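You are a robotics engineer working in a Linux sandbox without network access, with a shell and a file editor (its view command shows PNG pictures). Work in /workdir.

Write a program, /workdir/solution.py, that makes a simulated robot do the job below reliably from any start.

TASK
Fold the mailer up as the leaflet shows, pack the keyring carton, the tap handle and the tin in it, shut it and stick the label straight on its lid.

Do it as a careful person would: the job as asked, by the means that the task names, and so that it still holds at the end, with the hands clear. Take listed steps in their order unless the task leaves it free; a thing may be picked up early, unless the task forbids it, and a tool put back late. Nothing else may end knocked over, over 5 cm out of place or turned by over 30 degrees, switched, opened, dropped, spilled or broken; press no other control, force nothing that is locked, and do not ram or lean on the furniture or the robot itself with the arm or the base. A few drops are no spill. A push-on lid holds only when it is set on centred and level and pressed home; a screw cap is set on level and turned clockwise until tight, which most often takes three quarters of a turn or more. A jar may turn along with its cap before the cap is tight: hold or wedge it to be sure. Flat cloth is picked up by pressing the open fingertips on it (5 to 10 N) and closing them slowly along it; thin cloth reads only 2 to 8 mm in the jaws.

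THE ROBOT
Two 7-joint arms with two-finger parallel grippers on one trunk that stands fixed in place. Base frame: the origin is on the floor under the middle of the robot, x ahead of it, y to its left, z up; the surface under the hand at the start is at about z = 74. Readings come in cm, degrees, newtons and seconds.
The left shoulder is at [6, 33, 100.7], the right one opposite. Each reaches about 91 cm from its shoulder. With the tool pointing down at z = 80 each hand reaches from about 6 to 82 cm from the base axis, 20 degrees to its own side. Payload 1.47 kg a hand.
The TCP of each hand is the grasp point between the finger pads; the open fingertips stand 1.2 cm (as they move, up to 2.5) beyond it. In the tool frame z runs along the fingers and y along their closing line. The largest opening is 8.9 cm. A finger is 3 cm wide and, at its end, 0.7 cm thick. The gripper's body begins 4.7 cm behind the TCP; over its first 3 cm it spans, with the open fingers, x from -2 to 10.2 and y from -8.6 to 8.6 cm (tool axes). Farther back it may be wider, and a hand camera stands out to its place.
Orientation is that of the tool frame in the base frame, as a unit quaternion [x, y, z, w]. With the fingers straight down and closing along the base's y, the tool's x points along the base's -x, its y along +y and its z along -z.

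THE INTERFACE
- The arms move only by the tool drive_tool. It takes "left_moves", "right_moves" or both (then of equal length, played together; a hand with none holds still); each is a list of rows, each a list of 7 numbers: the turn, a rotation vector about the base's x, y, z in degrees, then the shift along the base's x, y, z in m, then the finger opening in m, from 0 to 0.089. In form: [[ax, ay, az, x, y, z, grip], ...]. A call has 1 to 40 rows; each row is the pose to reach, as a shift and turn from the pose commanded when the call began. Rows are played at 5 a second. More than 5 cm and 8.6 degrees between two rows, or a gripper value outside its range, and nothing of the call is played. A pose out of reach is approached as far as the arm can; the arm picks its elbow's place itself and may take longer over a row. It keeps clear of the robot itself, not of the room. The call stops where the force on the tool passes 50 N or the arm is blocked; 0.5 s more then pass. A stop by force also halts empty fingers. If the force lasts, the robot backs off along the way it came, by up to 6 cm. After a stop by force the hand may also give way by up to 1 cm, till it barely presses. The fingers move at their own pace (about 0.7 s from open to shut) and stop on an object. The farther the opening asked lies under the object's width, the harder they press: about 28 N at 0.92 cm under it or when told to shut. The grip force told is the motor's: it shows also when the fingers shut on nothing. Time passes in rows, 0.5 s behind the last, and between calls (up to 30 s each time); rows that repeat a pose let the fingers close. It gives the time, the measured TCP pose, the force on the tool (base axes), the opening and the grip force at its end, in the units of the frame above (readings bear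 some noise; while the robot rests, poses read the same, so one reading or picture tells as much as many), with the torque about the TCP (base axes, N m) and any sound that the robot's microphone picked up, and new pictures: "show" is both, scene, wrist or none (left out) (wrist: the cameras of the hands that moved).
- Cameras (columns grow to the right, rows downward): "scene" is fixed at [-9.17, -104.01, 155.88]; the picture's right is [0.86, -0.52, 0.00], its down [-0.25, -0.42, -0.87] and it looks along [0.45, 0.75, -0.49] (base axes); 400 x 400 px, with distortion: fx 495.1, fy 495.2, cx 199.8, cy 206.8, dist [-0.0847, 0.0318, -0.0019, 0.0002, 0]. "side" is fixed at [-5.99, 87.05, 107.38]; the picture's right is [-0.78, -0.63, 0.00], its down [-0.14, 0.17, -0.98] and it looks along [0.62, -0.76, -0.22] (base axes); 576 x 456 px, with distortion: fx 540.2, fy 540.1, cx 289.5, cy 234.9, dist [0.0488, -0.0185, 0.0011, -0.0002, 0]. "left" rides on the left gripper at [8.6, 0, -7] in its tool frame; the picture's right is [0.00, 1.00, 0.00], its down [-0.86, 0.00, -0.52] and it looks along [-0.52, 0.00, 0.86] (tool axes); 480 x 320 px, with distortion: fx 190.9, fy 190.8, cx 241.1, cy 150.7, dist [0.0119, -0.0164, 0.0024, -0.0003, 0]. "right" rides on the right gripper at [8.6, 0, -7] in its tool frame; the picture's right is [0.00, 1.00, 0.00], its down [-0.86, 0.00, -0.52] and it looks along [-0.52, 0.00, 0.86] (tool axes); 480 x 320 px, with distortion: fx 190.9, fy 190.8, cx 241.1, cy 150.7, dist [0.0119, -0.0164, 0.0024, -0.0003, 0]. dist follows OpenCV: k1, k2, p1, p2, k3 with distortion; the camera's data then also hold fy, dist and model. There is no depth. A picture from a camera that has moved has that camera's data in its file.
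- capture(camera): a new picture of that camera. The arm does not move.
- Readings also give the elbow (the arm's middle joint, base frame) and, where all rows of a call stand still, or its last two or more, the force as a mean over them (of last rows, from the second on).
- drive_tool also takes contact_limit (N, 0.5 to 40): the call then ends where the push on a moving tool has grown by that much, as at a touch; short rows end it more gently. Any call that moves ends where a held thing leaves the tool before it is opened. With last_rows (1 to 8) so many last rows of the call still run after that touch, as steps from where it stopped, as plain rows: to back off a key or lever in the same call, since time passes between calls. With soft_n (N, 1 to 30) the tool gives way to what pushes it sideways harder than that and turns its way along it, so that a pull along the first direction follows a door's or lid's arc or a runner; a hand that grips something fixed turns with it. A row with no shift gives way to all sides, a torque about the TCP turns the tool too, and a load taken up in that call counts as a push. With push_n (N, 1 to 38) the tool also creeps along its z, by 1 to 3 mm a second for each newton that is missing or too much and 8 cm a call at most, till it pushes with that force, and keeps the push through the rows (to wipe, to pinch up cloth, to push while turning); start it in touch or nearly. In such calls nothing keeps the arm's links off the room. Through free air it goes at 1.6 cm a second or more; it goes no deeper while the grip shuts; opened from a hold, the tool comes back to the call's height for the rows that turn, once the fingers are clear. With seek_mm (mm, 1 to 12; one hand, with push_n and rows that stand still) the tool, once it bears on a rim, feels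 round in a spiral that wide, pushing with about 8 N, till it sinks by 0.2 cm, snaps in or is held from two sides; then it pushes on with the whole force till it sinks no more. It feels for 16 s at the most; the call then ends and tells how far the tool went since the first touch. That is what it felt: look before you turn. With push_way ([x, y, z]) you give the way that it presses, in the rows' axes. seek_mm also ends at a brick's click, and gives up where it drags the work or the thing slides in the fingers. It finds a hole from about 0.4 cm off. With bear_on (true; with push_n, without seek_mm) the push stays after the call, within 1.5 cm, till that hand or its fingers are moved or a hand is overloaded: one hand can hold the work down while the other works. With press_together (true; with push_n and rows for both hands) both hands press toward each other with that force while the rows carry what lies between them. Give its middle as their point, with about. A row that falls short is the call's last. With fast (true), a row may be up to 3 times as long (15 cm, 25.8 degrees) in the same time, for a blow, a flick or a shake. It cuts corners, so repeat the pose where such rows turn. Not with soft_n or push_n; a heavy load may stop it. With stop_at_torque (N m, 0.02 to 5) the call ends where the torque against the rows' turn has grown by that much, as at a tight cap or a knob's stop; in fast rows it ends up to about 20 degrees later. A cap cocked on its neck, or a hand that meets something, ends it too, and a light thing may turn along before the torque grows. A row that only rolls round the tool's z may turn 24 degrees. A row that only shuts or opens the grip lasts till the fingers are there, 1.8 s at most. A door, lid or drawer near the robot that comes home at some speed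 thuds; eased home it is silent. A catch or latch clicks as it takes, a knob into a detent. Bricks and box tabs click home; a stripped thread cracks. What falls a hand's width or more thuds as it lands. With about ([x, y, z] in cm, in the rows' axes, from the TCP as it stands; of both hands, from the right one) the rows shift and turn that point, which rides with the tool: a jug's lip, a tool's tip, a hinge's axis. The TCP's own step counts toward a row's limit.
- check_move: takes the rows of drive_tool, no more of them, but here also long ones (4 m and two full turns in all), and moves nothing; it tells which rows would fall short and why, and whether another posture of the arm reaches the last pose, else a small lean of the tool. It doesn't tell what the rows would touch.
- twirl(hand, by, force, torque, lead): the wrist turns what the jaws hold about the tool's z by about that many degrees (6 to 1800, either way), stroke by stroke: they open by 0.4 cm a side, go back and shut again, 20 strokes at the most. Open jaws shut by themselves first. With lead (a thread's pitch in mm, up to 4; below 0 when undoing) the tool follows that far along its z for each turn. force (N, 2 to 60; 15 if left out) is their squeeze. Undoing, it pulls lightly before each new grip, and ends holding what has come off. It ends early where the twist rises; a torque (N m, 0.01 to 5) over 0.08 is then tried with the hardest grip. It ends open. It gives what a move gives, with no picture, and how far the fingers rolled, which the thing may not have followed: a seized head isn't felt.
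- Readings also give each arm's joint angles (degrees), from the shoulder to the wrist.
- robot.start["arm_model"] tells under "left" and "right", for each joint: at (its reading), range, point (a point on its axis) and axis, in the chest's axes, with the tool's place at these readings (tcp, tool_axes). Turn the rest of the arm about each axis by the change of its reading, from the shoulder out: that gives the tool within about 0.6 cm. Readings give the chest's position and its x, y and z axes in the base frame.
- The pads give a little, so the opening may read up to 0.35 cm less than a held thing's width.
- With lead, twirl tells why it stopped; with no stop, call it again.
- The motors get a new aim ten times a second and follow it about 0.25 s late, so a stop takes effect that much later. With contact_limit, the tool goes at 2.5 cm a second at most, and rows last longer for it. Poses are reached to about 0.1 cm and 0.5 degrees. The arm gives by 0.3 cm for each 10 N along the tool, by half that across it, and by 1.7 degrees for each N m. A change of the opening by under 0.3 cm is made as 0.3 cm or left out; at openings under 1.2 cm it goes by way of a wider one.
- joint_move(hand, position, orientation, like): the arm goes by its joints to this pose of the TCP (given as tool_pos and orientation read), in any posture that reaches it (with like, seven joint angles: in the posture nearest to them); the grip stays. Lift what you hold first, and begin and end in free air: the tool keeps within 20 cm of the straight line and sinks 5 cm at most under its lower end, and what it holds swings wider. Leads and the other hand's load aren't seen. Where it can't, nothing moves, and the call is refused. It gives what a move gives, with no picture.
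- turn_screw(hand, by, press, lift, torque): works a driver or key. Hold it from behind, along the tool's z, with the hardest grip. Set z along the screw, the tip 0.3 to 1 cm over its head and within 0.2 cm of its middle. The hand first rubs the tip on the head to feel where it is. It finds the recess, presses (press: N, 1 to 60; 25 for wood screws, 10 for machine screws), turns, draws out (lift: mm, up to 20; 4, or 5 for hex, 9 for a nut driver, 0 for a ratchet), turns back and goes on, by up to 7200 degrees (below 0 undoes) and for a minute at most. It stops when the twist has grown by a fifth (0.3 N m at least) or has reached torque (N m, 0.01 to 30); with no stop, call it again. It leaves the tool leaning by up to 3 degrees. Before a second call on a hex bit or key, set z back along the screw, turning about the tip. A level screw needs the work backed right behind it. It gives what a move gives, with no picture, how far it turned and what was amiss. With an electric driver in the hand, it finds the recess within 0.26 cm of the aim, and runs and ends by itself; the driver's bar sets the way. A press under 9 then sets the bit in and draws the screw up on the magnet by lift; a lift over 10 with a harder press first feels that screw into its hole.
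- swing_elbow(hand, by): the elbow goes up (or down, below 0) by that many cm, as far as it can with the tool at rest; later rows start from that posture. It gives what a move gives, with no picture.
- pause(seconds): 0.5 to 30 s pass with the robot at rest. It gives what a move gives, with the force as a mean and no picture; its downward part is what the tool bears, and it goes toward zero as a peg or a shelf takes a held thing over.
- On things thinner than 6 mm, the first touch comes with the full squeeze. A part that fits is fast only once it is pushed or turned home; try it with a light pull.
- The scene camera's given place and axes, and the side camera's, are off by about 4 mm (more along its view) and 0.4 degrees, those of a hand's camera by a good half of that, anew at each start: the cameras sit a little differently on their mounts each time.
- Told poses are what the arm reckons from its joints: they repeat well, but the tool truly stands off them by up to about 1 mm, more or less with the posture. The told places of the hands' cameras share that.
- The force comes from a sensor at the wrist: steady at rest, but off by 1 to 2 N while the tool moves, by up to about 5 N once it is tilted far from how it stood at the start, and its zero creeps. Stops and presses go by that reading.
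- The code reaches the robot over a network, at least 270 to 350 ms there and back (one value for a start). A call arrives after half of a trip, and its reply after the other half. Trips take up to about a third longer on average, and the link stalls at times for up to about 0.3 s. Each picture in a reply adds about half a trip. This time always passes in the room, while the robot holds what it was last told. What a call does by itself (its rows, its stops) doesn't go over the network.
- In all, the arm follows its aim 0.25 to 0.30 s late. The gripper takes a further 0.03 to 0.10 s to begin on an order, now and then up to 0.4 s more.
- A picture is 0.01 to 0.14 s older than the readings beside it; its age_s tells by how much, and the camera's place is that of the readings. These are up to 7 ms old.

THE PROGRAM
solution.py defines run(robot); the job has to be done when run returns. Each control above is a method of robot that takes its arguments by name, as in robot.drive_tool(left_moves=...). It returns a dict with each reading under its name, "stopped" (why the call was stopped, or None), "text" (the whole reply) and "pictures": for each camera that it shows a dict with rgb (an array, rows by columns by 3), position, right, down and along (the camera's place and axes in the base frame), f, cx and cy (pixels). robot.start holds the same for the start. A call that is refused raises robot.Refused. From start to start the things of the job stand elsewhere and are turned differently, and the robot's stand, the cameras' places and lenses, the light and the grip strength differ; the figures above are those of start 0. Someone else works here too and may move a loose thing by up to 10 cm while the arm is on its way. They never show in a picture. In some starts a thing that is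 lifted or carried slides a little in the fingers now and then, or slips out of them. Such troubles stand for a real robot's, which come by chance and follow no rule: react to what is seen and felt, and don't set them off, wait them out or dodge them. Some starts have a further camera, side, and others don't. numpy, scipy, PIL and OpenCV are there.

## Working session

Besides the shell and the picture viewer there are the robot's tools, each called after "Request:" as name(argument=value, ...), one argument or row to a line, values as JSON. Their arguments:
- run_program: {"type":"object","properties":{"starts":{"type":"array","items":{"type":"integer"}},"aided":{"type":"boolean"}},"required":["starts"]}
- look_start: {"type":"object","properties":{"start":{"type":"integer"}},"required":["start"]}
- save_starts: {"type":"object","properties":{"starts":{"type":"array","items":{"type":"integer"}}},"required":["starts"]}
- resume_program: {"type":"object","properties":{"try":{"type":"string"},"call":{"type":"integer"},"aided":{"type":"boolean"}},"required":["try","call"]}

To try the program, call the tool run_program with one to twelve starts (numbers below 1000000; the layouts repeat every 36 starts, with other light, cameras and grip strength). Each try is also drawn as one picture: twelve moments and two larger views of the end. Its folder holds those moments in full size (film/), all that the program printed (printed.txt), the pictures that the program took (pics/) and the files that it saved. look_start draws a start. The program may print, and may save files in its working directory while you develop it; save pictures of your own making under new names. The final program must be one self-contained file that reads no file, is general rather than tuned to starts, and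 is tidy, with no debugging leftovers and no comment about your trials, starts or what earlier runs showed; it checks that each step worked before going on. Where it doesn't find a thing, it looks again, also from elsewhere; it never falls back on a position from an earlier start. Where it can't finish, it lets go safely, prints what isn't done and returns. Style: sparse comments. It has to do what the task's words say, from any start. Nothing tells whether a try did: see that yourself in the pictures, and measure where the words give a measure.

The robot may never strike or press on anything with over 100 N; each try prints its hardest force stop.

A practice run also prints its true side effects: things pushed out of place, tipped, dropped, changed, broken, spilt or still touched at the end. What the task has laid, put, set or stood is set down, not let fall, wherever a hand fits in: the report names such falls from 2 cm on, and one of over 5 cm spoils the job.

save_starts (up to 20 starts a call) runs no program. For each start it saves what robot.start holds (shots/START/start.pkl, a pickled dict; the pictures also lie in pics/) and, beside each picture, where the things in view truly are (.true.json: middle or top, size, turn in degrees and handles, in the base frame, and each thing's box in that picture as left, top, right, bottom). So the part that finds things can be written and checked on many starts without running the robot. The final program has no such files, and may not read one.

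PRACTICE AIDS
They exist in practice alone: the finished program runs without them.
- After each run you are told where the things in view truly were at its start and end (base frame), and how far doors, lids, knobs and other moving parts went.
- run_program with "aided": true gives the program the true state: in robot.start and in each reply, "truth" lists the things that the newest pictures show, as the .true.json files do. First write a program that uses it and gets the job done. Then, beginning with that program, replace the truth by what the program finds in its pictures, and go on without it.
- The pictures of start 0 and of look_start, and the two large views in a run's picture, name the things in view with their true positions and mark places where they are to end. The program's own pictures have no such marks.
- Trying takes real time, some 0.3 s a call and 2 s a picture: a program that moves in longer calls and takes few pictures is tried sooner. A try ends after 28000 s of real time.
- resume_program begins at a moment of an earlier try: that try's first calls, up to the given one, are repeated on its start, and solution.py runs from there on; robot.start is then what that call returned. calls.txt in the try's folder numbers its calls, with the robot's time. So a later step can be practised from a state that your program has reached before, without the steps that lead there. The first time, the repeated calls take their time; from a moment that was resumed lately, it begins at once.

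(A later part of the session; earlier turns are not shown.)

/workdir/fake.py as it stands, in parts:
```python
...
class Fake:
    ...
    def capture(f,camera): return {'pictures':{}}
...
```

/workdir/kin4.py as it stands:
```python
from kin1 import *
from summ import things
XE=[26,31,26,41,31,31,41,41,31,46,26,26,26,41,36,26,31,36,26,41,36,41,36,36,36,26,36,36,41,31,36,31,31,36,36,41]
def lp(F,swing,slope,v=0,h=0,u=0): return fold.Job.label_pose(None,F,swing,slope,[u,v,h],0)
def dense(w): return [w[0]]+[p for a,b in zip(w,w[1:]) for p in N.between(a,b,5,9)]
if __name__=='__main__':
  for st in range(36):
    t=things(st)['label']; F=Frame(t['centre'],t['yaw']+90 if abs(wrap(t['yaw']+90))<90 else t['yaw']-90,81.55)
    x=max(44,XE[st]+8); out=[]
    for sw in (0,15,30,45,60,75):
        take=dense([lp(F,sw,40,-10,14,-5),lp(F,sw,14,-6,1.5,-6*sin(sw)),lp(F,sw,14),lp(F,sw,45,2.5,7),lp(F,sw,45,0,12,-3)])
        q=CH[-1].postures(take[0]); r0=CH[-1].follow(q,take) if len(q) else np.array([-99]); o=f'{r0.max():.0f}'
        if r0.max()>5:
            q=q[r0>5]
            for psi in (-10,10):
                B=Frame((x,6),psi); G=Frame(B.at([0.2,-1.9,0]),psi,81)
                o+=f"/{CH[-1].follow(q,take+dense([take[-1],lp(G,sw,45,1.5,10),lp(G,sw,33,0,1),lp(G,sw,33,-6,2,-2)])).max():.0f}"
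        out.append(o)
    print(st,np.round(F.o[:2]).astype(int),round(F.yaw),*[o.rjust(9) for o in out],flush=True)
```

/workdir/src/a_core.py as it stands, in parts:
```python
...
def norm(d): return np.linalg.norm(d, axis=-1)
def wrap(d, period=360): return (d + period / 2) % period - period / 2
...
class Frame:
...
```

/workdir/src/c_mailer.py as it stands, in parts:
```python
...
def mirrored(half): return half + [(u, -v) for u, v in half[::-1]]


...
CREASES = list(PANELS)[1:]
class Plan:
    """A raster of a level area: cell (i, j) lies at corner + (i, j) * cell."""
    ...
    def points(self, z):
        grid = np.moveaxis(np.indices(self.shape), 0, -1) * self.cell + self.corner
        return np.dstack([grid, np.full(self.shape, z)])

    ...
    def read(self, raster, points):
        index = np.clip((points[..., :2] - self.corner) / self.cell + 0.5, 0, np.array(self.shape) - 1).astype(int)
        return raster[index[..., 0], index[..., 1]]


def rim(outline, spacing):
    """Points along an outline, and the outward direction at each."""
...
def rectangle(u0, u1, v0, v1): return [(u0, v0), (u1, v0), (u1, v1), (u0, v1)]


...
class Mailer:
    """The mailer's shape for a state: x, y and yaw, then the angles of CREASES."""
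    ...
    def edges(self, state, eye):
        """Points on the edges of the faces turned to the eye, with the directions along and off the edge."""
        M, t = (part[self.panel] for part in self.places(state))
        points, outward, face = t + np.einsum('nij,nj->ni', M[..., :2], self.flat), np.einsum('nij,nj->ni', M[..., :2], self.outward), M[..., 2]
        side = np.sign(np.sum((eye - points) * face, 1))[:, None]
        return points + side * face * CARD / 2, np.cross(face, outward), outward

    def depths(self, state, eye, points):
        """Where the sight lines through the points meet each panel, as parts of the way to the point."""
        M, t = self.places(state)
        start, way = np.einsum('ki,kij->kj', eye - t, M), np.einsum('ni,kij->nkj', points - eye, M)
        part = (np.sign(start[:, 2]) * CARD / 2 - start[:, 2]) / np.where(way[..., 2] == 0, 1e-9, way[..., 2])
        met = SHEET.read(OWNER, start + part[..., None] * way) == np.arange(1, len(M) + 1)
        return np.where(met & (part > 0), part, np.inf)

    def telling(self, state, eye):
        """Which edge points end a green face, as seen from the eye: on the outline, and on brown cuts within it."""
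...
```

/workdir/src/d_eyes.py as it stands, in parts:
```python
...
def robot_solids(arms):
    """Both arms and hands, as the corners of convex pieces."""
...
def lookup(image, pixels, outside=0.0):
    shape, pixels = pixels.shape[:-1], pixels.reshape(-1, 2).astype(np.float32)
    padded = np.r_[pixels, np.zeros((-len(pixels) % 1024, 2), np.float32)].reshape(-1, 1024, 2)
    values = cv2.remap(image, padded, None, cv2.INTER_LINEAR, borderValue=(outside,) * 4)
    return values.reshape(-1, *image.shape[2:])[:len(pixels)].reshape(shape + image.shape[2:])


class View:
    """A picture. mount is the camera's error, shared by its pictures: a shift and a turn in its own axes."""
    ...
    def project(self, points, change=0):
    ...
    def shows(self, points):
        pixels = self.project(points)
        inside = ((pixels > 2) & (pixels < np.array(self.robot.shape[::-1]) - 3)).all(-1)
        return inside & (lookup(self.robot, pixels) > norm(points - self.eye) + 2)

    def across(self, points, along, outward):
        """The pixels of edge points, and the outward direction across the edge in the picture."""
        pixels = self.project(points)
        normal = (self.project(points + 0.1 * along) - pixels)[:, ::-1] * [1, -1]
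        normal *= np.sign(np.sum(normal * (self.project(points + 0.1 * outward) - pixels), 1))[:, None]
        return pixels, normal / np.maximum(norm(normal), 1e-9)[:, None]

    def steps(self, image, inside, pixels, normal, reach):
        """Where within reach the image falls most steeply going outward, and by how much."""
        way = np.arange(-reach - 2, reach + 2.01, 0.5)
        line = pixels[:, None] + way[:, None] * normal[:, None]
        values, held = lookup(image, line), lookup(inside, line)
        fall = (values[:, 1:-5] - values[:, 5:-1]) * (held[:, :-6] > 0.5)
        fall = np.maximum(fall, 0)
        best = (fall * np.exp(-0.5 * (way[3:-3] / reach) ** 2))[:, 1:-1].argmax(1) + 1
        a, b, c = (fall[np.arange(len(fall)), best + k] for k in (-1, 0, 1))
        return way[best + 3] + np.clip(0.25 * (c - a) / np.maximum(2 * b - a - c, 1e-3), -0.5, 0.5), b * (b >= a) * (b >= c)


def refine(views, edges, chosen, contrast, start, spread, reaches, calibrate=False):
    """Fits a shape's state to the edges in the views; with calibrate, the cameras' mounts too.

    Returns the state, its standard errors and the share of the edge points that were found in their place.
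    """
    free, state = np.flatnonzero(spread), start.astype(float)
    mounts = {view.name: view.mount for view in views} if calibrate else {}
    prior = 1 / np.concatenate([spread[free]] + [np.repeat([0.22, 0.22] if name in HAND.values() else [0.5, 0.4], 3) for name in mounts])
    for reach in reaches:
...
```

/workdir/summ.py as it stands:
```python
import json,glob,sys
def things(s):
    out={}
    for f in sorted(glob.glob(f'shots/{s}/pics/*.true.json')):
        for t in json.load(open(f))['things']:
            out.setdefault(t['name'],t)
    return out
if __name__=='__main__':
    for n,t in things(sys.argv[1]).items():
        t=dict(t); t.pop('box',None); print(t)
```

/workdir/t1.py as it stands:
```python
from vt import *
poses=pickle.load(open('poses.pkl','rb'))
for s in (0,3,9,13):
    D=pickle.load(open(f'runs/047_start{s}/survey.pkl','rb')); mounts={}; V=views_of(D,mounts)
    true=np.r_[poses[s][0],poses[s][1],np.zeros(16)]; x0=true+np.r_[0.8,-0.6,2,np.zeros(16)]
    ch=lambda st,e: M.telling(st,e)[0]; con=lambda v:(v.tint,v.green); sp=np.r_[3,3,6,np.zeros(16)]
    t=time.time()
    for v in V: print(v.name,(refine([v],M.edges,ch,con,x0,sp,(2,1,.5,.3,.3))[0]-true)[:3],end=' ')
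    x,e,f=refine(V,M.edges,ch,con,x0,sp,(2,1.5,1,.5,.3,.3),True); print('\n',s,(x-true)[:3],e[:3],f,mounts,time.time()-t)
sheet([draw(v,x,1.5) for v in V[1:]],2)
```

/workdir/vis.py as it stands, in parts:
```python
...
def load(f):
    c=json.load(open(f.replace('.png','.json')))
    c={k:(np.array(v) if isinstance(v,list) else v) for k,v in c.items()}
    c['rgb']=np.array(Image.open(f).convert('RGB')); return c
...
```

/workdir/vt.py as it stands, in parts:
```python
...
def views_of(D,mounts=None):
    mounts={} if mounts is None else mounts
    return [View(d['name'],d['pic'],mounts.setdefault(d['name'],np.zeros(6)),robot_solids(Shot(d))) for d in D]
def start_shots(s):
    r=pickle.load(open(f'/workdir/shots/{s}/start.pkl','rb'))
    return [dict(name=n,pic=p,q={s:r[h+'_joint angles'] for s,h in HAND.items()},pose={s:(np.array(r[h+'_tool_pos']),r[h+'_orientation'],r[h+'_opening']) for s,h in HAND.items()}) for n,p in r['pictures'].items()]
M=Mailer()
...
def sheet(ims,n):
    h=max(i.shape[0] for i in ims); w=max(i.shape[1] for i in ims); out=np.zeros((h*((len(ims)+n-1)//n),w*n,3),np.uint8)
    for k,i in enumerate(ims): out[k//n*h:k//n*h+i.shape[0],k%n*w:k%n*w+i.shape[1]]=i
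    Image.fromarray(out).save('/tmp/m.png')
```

View /tmp/m.png

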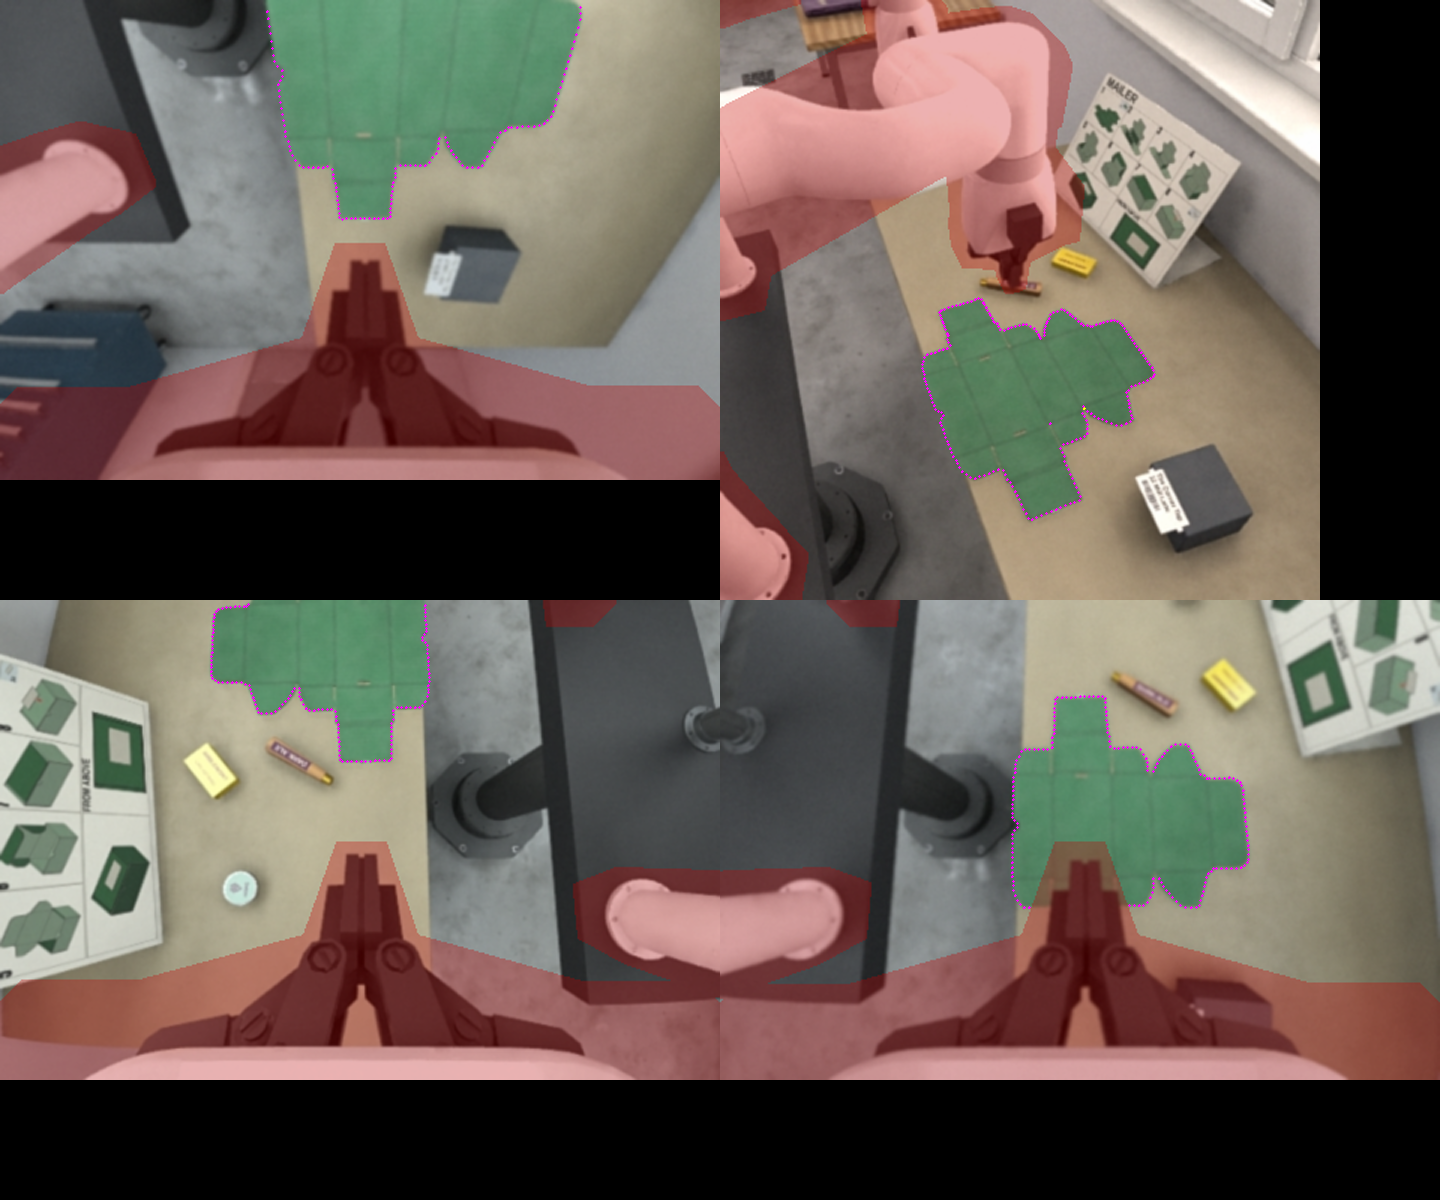

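```bash
cd /workdir && python3 - <<'E'
import re
f='src/d_eyes.py'; t=open(f).read()
a=t.index("        fall = (values[:, 1:-5]"); b=t.index("def refine(")
t=t[:a]+'''        fall = values[:, :-4] - values[:, 4:]
        a, b, c = fall[:, :-2], fall[:, 1:-1], fall[:, 2:]
        peak = np.maximum(b, 0) * (b >= a) * (b >= c) * (held[:, :-6] > 0.5)
        place = way[3:-3] + 0.25 * (c - a) / np.maximum(2 * b - a - c, 1e-3)
        best = np.arange(len(peak)), (peak * np.exp(-0.5 * (way[3:-3] / reach) ** 2)).argmax(1)
        return np.clip(place[best], -reach - 1, reach + 1), peak[best]


'''+t[b:]
open(f,'w').write(t)
E
cat > t2.py <<'E'
from vt import *
poses=pickle.load(open('poses.pkl','rb'))
ch=lambda st,e: M.telling(st,e)[0]; con=lambda v:(v.tint,v.green)
out={}
for s in range(36):
    true=np.r_[poses[s][0],poses[s][1],np.zeros(16)]
    for v in views_of(start_shots(s)):
        P,al,ou=M.edges(true,v.eye); k=ch(true,v.eye)&v.shows(P)
        if k.sum()<90: continue
        px,n=v.across(P[k],al[k],ou[k]); m,f=v.steps(v.tint,v.green,px,n,5)
        g=f>10
        if g.sum()<60: continue
        A=np.c_[n,np.ones(len(n))][g]; w=np.ones(g.sum())
        for i in range(4): c=np.linalg.lstsq(A*w[:,None],m[g]*w,rcond=None)[0]; w=1/(1+(m[g]-A@c)**2)
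        out.setdefault(v.name,[]).append(np.r_[c,np.median(np.abs(m[g]-A@c)),np.median(f),g.mean()])
for n,a in out.items(): a=np.array(a); print(n,len(a),a.mean(0),a.std(0),a.min(0)[4:])
E
python3 t2.py; python3 t1.py | cut -c1-150
```

```text
scene 36 [-0.06  0.5   0.11  0.27 24.94  0.93] [1.55 1.42 0.19 0.07 3.04 0.05] [19.13  0.82]
right 35 [ 0.26  0.02  0.02  0.38 28.35  0.96] [1.05 0.99 0.49 0.08 4.06 0.04] [21.39  0.81]
left 35 [-0.34 -0.33  0.26  0.33 28.55  0.96] [1.24 1.05 0.32 0.06 4.09 0.03] [18.12  0.86]
side 36 [ 0.45 -0.53  0.18  0.26 27.9   0.9 ] [1.41 1.63 0.18 0.06 3.38 0.06] [21.55  0.66]
left [-0.3   0.21  0.  ] right [-0.29 -0.18  0.41] scene [-0.04 -1.33  0.01] left [-0.34  0.17 -0.05] right [-0.11 -0.17  0.24] 
 0 [-0.16  0.08  0.05] [0.18 0.11 0.09] 0.945273631840796 {'left': array([-0.05, -0.06, -0.13, -0.01, -0.13, -0.06]), 'right': array([ 0.01, -0.16, -0
left [-0.25 -0.2  -0.3 ] right [ 0.8 -0.6  2. ] scene [ 0.2  -0.26 -0.35] left [-0.17 -0.29 -0.19] right [ 0.12  0.05 -0.04] 
 3 [ 0.04  0.08 -0.09] [0.19 0.15 0.11] 0.9897058823529412 {'left': array([-0.11,  0.21, -0.16, -0.13, -0.07, -0.09]), 'right': array([-0.11,  0.09, -
left [-0.07  0.27 -0.07] right [ 0.06  0.25 -0.17] scene [ 0.29 -0.76 -0.26] left [-0.1   0.16  0.23] right [ 0.03  0.28 -0.21] 
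 9 [-0.03  0.19 -0.07] [0.18 0.11 0.1 ] 0.9392592592592592 {'left': array([ 0.01,  0.03, -0.25, -0.11, -0.1 ,  0.2 ]), 'right': array([-0.02,  0.  ,  
left [ 0.8 -0.6  2. ] right [ 0.33 -0.34 -0.36] scene [ 0.15 -0.58  0.22] left [-0.1  -0.15 -0.14] right [ 0.16 -0.36 -0.44] 
 13 [ 0.08 -0.16 -0.05] [0.19 0.16 0.11] 0.9939393939393939 {'left': array([-0.09, -0.02,  0.07,  0.01, -0.05, -0.06]), 'right': array([-0.09, -0.08, 
```

```bash
cd /workdir && cat > t3.py <<'E'
from vt import *
from summ import things
rows=[]
for n,z in (('tap handle',75.8),('tin',75.8),('keyring carton',75.7),('label',81.55)):
    r=[]
    for s in (0,1,3,4,5,9,10,13,20,26):
        t=things(s)[n]; F=Frame(t['centre'],t['yaw']); pl=Plan((-8,-5),(16,10),0.08); P=F.at(pl.points(z-74).reshape(-1,3)).reshape(*pl.shape,3)
        V=views_of(start_shots(s)); V.sort(key=lambda v:(-v.shows(P).mean().round(1),norm(v.eye-F.o)/v.focal[0]))
        r.append(np.clip(lookup(V[0].rgb,V[0].project(P)),0,255).astype(np.uint8))
    rows+=r
sheet(rows,10)
E
python3 t3.py
```

```text
(no output)
```

View /tmp/m.png

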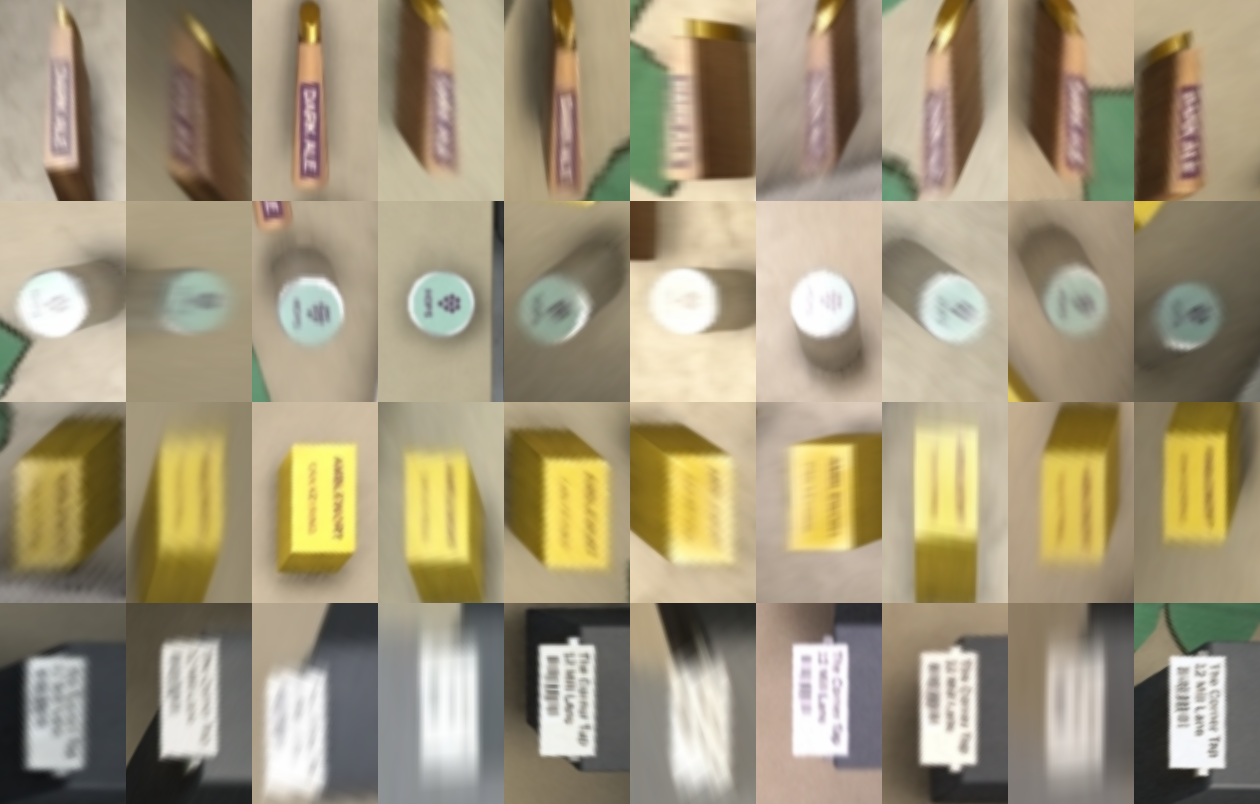

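```bash
cd /workdir && cat >> src/d_eyes.py <<'E'


class Item:
    def __init__(self, name, outline, width, thick, period, hue, level):
        self.name, self.outline, self.width, self.thick, self.period = name, np.array(outline), width, thick, period
        self.hue, self.level = np.array(hue), level


CARTON = Item('keyring carton', rectangle(-4.25, 4.25, -2.5, 2.5), 5.0, 1.7, 180, (0, 3), 0.9)
TIN = Item('tin', [2.7 * ray(a) for a in range(0, 360, 15)], 5.4, 1.8, 0, (-6, -3), 1.7)
HANDLE = Item('tap handle', mirrored([(-6.45, 0.85), (-4.3, 0.85), (-4.3, 1.05), (6.45, 1.45)]), 2.6, 1.8, 360, (8, 0), 1.0)
ITEMS = CARTON, TIN, HANDLE
LABEL, LABEL_Z = rectangle(-2.2, 2.2, -4.45, 4.45), TABLE + 7.55
FEEDER = rectangle(0.2, 12, -6, 6)


def placed(outline, frame): return frame.at(np.c_[outline, np.zeros(len(outline))])[:, :2]


def match(plan, layers, yaws, z):
    """The frame at which the sum over the layers (image, outlines, from gap, to gap) of the image's mean in that band is highest."""
    best = -np.inf, None
    radius = plan.cell * np.ceil(max(norm(np.concatenate(outlines)).max() + far for _, outlines, _, far in layers) / plan.cell + 1)
    patch = Plan((-radius, -radius), (2 * radius + 1e-6,) * 2, plan.cell)
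    for yaw in yaws:
        score = 0
        for image, outlines, near, far in layers:
            gaps = patch.gaps([placed(outline, Frame((0, 0), yaw)) for outline in outlines])
            band = ((gaps > near) & (gaps <= far)).astype(np.float32)
            score = score + cv2.filter2D(image.astype(np.float32), -1, band / band.sum(), borderType=cv2.BORDER_REPLICATE)
        if score.max() > best[0]:
            best = score.max(), Frame(plan.corner + plan.cell * np.array(np.unravel_index(score.argmax(), score.shape)), yaw, z)
    return best


def whiteness(view):
    white = cv2.morphologyEx(view.rgb.min(2), cv2.MORPH_CLOSE, np.ones((5, 5)))
    return white, np.ones_like(white)


class Eyes:
    def __init__(self, arms):
        self.arms, self.mailer, self.mounts = arms, Mailer(), {}
        self.fixed = [name for name in arms.robot.start['pictures'] if name not in HAND.values()]

    def take(self, name):
        picture = self.arms.robot.capture(camera=name)['pictures'][name]
        return View(name, picture, self.mounts.setdefault(name, np.zeros(6)), robot_solids(self.arms))

    def search(self, views, state, span, yaws):
        """The mailer's state with the place and yaw, among those near, at which its outline has green within and none without."""
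        steps = np.arange(-span, span + 0.1, 1.2)
        shifts = np.array([(x, y, 0) for x in steps for y in steps])
        best = -np.inf, state
        for yaw in yaws:
            trial, score = np.r_[state[:2], yaw, state[3:]], np.zeros(len(shifts))
            for view in views:
                keep = np.flatnonzero(self.mailer.telling(trial, view.eye)[0])[::3]
                points, _, outward = (part[keep] for part in self.mailer.edges(trial, view.eye))
                inner, outer = (lookup(view.green, view.project(points + gap * outward + shifts[:, None])) for gap in (-1.1, 1.1))
                score += (inner - outer).sum(1)
            if score.max() > best[0]:
                best = score.max(), trial + np.pad(shifts[score.argmax()], (0, len(state) - 3))
        return best[1]

    def fit(self, views, state, spread, reaches=(1.2, 0.8, 0.5, 0.3, 0.3), calibrate=False):
        return refine(views, self.mailer.edges, lambda *at: np.any(self.mailer.telling(*at), 0),
                      lambda view: (view.tint, view.green), state, spread, reaches, calibrate)

    def green_map(self, views, plan):
        """Where the table is green in the pictures that show it."""
        points = plan.points(TABLE)
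        shown = [view.shows(points) for view in views]
        return sum(lookup(view.green, view.project(points)) * k for view, k in zip(views, shown)) > 0.6 * sum(shown)

    def find_blank(self, views):
        """The flat blank's state, or None."""
        plan = Plan((15, -60), (80, 120), 0.5)
        green = cv2.morphologyEx(self.green_map(views, plan).astype(np.uint8), cv2.MORPH_OPEN, np.ones((9, 9)))
        count, _, stats, middles = cv2.connectedComponentsWithStats(green)
        if count < 2:
            return None
        middle = plan.corner + plan.cell * middles[1 + stats[1:, cv2.CC_STAT_AREA].argmax()][::-1]
        state = self.search(views[-2:], np.r_[middle, np.zeros(1 + len(CREASES))], 9.6, range(0, 360, 6))
        state, _, found = self.fit(views, state, np.r_[3, 3, 6, np.zeros(len(CREASES))], (2, 1.5, 1, 0.5, 0.3, 0.3), True)
        return state if found > 0.6 else None

    def table_edge(self, views):
        """The x at which the warm colour of the table begins."""
        plan, rise = Plan((15, -45), (45, 90), 0.25), 0
        points = plan.points(TABLE)
        for view in views:
            pixels = view.project(points)
            r, _, b = np.moveaxis(lookup(view.rgb, pixels), -1, 0)
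            warm, clear = (r - b) / (r + b + 30), view.shows(points) & (lookup(view.green, pixels) < 0.1)
            rise = rise + (np.clip(warm[4:] - warm[:-4], -0.08, 0.08) * (clear[4:] & clear[:-4])).sum(1)
        return plan.corner[0] + plan.cell * (2 + np.convolve(rise, np.ones(3), 'same').argmax())

    def table_colour(self, view, edge):
        points = Plan((edge + 2, -45), (42, 90), 1.0).points(TABLE)
        pixels = view.project(points[view.shows(points)])
        colours = np.log(lookup(view.rgb, pixels[lookup(view.green, pixels) < 0.1]) + 10)
        if len(colours) < 50:
            return None
        colours = colours[np.argsort(colours[:, 0] - colours[:, 2])][len(colours) // 4:]
        return np.median(colours, 0)

    def unlike_table(self, view, points, edge, cell):
        """How each point's colour differs from that of the table about it: in two hues and in brightness."""
        colour = self.table_colour(view, edge)
        if colour is None:
            return np.zeros(points.shape), np.zeros(points.shape[:2], bool)
        shown = view.shows(points)
        off = (np.log(lookup(view.rgb, view.project(points)) + 10) - colour) @ [[1, 0, 1 / 3], [-1, 1, 1 / 3], [0, -1, 1 / 3]]
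        plain = (shown & (norm(off[..., :2] * [1.5, 1]) < 0.1) & (np.abs(off[..., 2]) < 0.6)).astype(float)
        def smooth(image): return cv2.GaussianBlur(image, (0, 0), 4 / cell)
        return off - smooth(off * plain[..., None]) / (smooth(plain)[..., None] + 0.01), shown

    def find_item(self, item, view, plan, edge, state, floor=0, yaws=None):
        """(score, frame) of the place in the plan that looks most like the item."""
        points = plan.points(TABLE + floor + item.level)
        off, shown = self.unlike_table(view, points, edge, plan.cell)
        odd = np.clip(np.maximum(norm(off[..., :2] * [1.5, 1]) / 0.12, np.maximum(off[..., 2] / 0.2, -off[..., 2] / 0.5)) - 0.4, 0, 1)
        hue = np.clip(off[..., :2] @ item.hue, 0, 1)
        card = np.isfinite(self.mailer.depths(state, view.eye, points[::2, ::2].reshape(-1, 3)).min(1))
        card = cv2.resize(card.reshape(points[::2, ::2].shape[:2]).astype(np.uint8), plan.shape[::-1]) > 0
        odd[card & (lookup(view.green, view.project(points)) > 0.2)] = 0
        layers = [(np.where(shown, odd * (0.6 + 0.4 * hue), 0.3), [item.outline], -9, 0), (-np.where(shown, odd, 0.3), [item.outline], 0.2, 1.5)]
        return match(plan, layers, np.arange(0, item.period or 1, 9) if yaws is None else yaws, TABLE + floor)

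    def find_label(self, view, plan, edge):
        """(score, frame) of the label, white at the front of its dark feeder."""
        points = plan.points(LABEL_Z)
        colour = self.table_colour(view, edge)
        if colour is None:
            return -np.inf, None
        pixels, shown = view.project(points), view.shows(points) & (points[..., 0] > edge - 2)
        shown &= lookup(view.green, pixels) < 0.3
        dark = np.clip((colour[0] - np.log(lookup(view.rgb[..., 0].copy(), pixels) + 10)) / 0.4, 0, 1) * shown
        white = np.clip((np.log(lookup(whiteness(view)[0], pixels) + 10) - colour[2]) / 0.3, 0, 1) * shown
        layers = [(dark, [rectangle(2.8, 12, -6, 6)], -9, 0), (0.5 * white - 0.7 * dark * (1 - white), [LABEL], -9, 0), (-0.5 * dark, [FEEDER], 0.5, 3)]
        return match(plan, layers, range(0, 360, 8), LABEL_Z)

    def fit_label(self, view, frame, reaches=(1, 0.7, 0.4, 0.25, 0.25)):
        """The label's frame, fitted to its edges, and the share of them that was found."""
        flat, outward = rim(LABEL, 0.3)
        keep = (flat[:, 0] < -0.6) | (flat[:, 0] > 1.1)
        def edges(state, _):
            F = Frame(state[:2], state[2], frame.o[2])
            out = F.R.apply(np.c_[outward, np.zeros(len(flat))])
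            return F.at(np.c_[flat, np.zeros(len(flat))]), np.cross(UP, out), out
        state, _, found = refine([view], edges, lambda *_: keep, whiteness, np.r_[frame.o[:2], frame.yaw], np.array([1.5, 1.5, 10]), reaches)
        return Frame(state[:2], state[2], frame.o[2]), found
E
cat > t4.py <<'E'
from vt import *
from summ import things
from kin4 import XE
poses=pickle.load(open('poses.pkl','rb'))
E=Eyes.__new__(Eyes); E.mailer=M
def test(s,V,full=True):
    T=things(s); t0=time.time()
    st=E.find_blank(V) if full else None
    true=np.r_[poses[s][0],poses[s][1],np.zeros(16)]
    print(s,None if st is None else np.r_[st[:2]-true[:2],wrap(st[2]-true[2])],end=' ')
    W=[v for v in V if v.name in('left','right')]
    xe=E.table_edge(V); print('edge',xe,XE[s],end=' ')
    for it in ITEMS:
        r=[E.find_item(it,v,Plan((xe,-25),(55,85),0.35),xe,true) for v in W]; sc,F=max(r,key=lambda a:a[0]); t=T[it.name]
        print(f"| {it.name[:3]} {sc:.2f} {norm(F.o[:2]-t['centre'][:2]):.1f} {wrap(F.yaw-t['yaw'],it.period or 1):.0f}",end=' ')
    r=[(*E.find_label(v,Plan((xe-3,-65),(55,75),0.5),xe),v) for v in W]; sc,F,v=max(r,key=lambda a:a[0]); t=T['label']; G,f=E.fit_label(v,F)
    print(f"| lab {sc:.2f} {norm(F.o[:2]-t['centre'][:2]):.1f} {wrap(F.yaw-t['yaw']-90):.0f} -> {norm(G.o[:2]-t['centre'][:2]):.1f} {wrap(G.yaw-t['yaw']-90):.1f} {f:.2f} t{time.time()-t0:.0f}",flush=True)
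if __name__=='__main__':
    for s in (0,3,9,13): test(s,views_of(pickle.load(open(f'runs/047_start{s}/survey.pkl','rb'))))
    for s in (1,2,4,5,6,8,10,17,21,25,33): test(s,sorted(views_of(start_shots(s)),key=lambda v:v.name in('left','right')))
E
python3 t4.py
```

```text
0 [-0.16  0.08  0.05] edge 25.75 26 | key 0.77 0.4 -1 | tin 0.90 0.1 0 | tap 0.86 0.2 -1 | lab 1.13 0.3 3 -> 0.1 -0.3 1.00 t5
3 [ 0.04  0.07 -0.09] edge 40.75 41 | key 0.63 0.8 -2 | tin 0.84 0.2 0 | tap 0.74 0.2 -1 | lab 1.02 0.4 5 -> 0.1 0.8 1.00 t5
9 [-0.04  0.19 -0.07] edge 45.75 46 | key 0.61 0.4 9 | tin 0.88 0.2 0 | tap 0.73 0.4 -4 | lab 1.23 0.5 2 -> 0.3 0.6 1.00 t6
13 [ 0.07 -0.16 -0.05] edge 41.0 41 | key 0.60 0.8 5 | tin 0.85 0.1 0 | tap 0.82 0.2 -4 | lab 1.14 0.4 4 -> 0.1 -0.3 1.00 t6
1 [-0.03  0.04 -0.01] edge 30.5 31 | key 0.57 0.3 -11 | tin 0.78 0.0 0 | tap 0.71 0.3 -1 | lab 0.76 11.2 90 -> 11.1 90.7 0.06 t4
2 [-0.03 -0.03 -0.07] edge 25.25 26 | key 0.53 0.8 0 | tin 0.85 0.2 0 | tap 0.86 0.2 -1 | lab 1.14 0.4 4 -> 0.1 -0.2 0.99 t4
4 [0.17 0.08 0.07] edge 31.0 31 | key 0.54 2.5 -76 | tin 0.87 0.2 0 | tap 0.82 0.1 2 | lab 1.07 0.0 -4 -> 0.2 0.4 0.99 t4
5 [ 0.04  0.11 -0.01] edge 30.5 31 | key 0.68 0.5 -1 | tin 0.84 0.3 0 | tap 0.70 0.4 -4 | lab 0.81 0.4 -180 -> 0.1 -179.9 1.00 t4
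6 [-0.11  0.26  0.14] edge 40.5 41 | key 0.59 0.8 -5 | tin 0.70 0.5 0 | tap 0.76 0.5 2 | lab 1.03 0.1 -1 -> 0.2 -0.1 1.00 t4
8 [ 0.04  0.12 -0.17] edge 30.75 31 | key 0.56 0.3 1 | tin 0.82 0.1 0 | tap 0.83 0.1 2 | lab 0.82 1.3 147 -> 1.1 157.8 0.60 t4
10 [-0.07  0.11 -0.08] edge 25.5 26 | key 0.56 1.0 3 | tin 0.88 0.3 0 | tap 0.68 0.7 -3 | lab 1.22 0.2 7 -> 0.3 -0.1 1.00 t4
17 [-0.25 -0.21  0.46] edge 35.5 36 | key 0.60 2.2 -89 | tin 0.85 0.1 0 | tap 0.79 0.3 -4 | lab 1.29 0.6 8 -> 0.3 0.4 1.00 t4
21 [-0.26 -0.17 -0.3 ] edge 40.25 41 | key 0.59 2.2 -83 | tin 0.85 0.2 0 | tap 0.81 0.4 0 | lab 1.17 0.6 5 -> 0.4 -0.6 0.99 t4
25 [-0.11  0.1  -0.05] edge 25.0 26 | key 0.62 0.3 1 | tin 0.86 0.2 0 | tap 0.76 0.1 3 | lab 1.22 0.0 1 -> 0.1 0.1 1.00 t4
33 [-0.13  0.12 -0.02] edge 35.75 36 | key 0.77 0.0 -1 | tin 0.78 0.1 0 | tap 0.69 0.4 2 | lab 1.17 0.3 6 -> 0.1 1.0 1.00 t4
```

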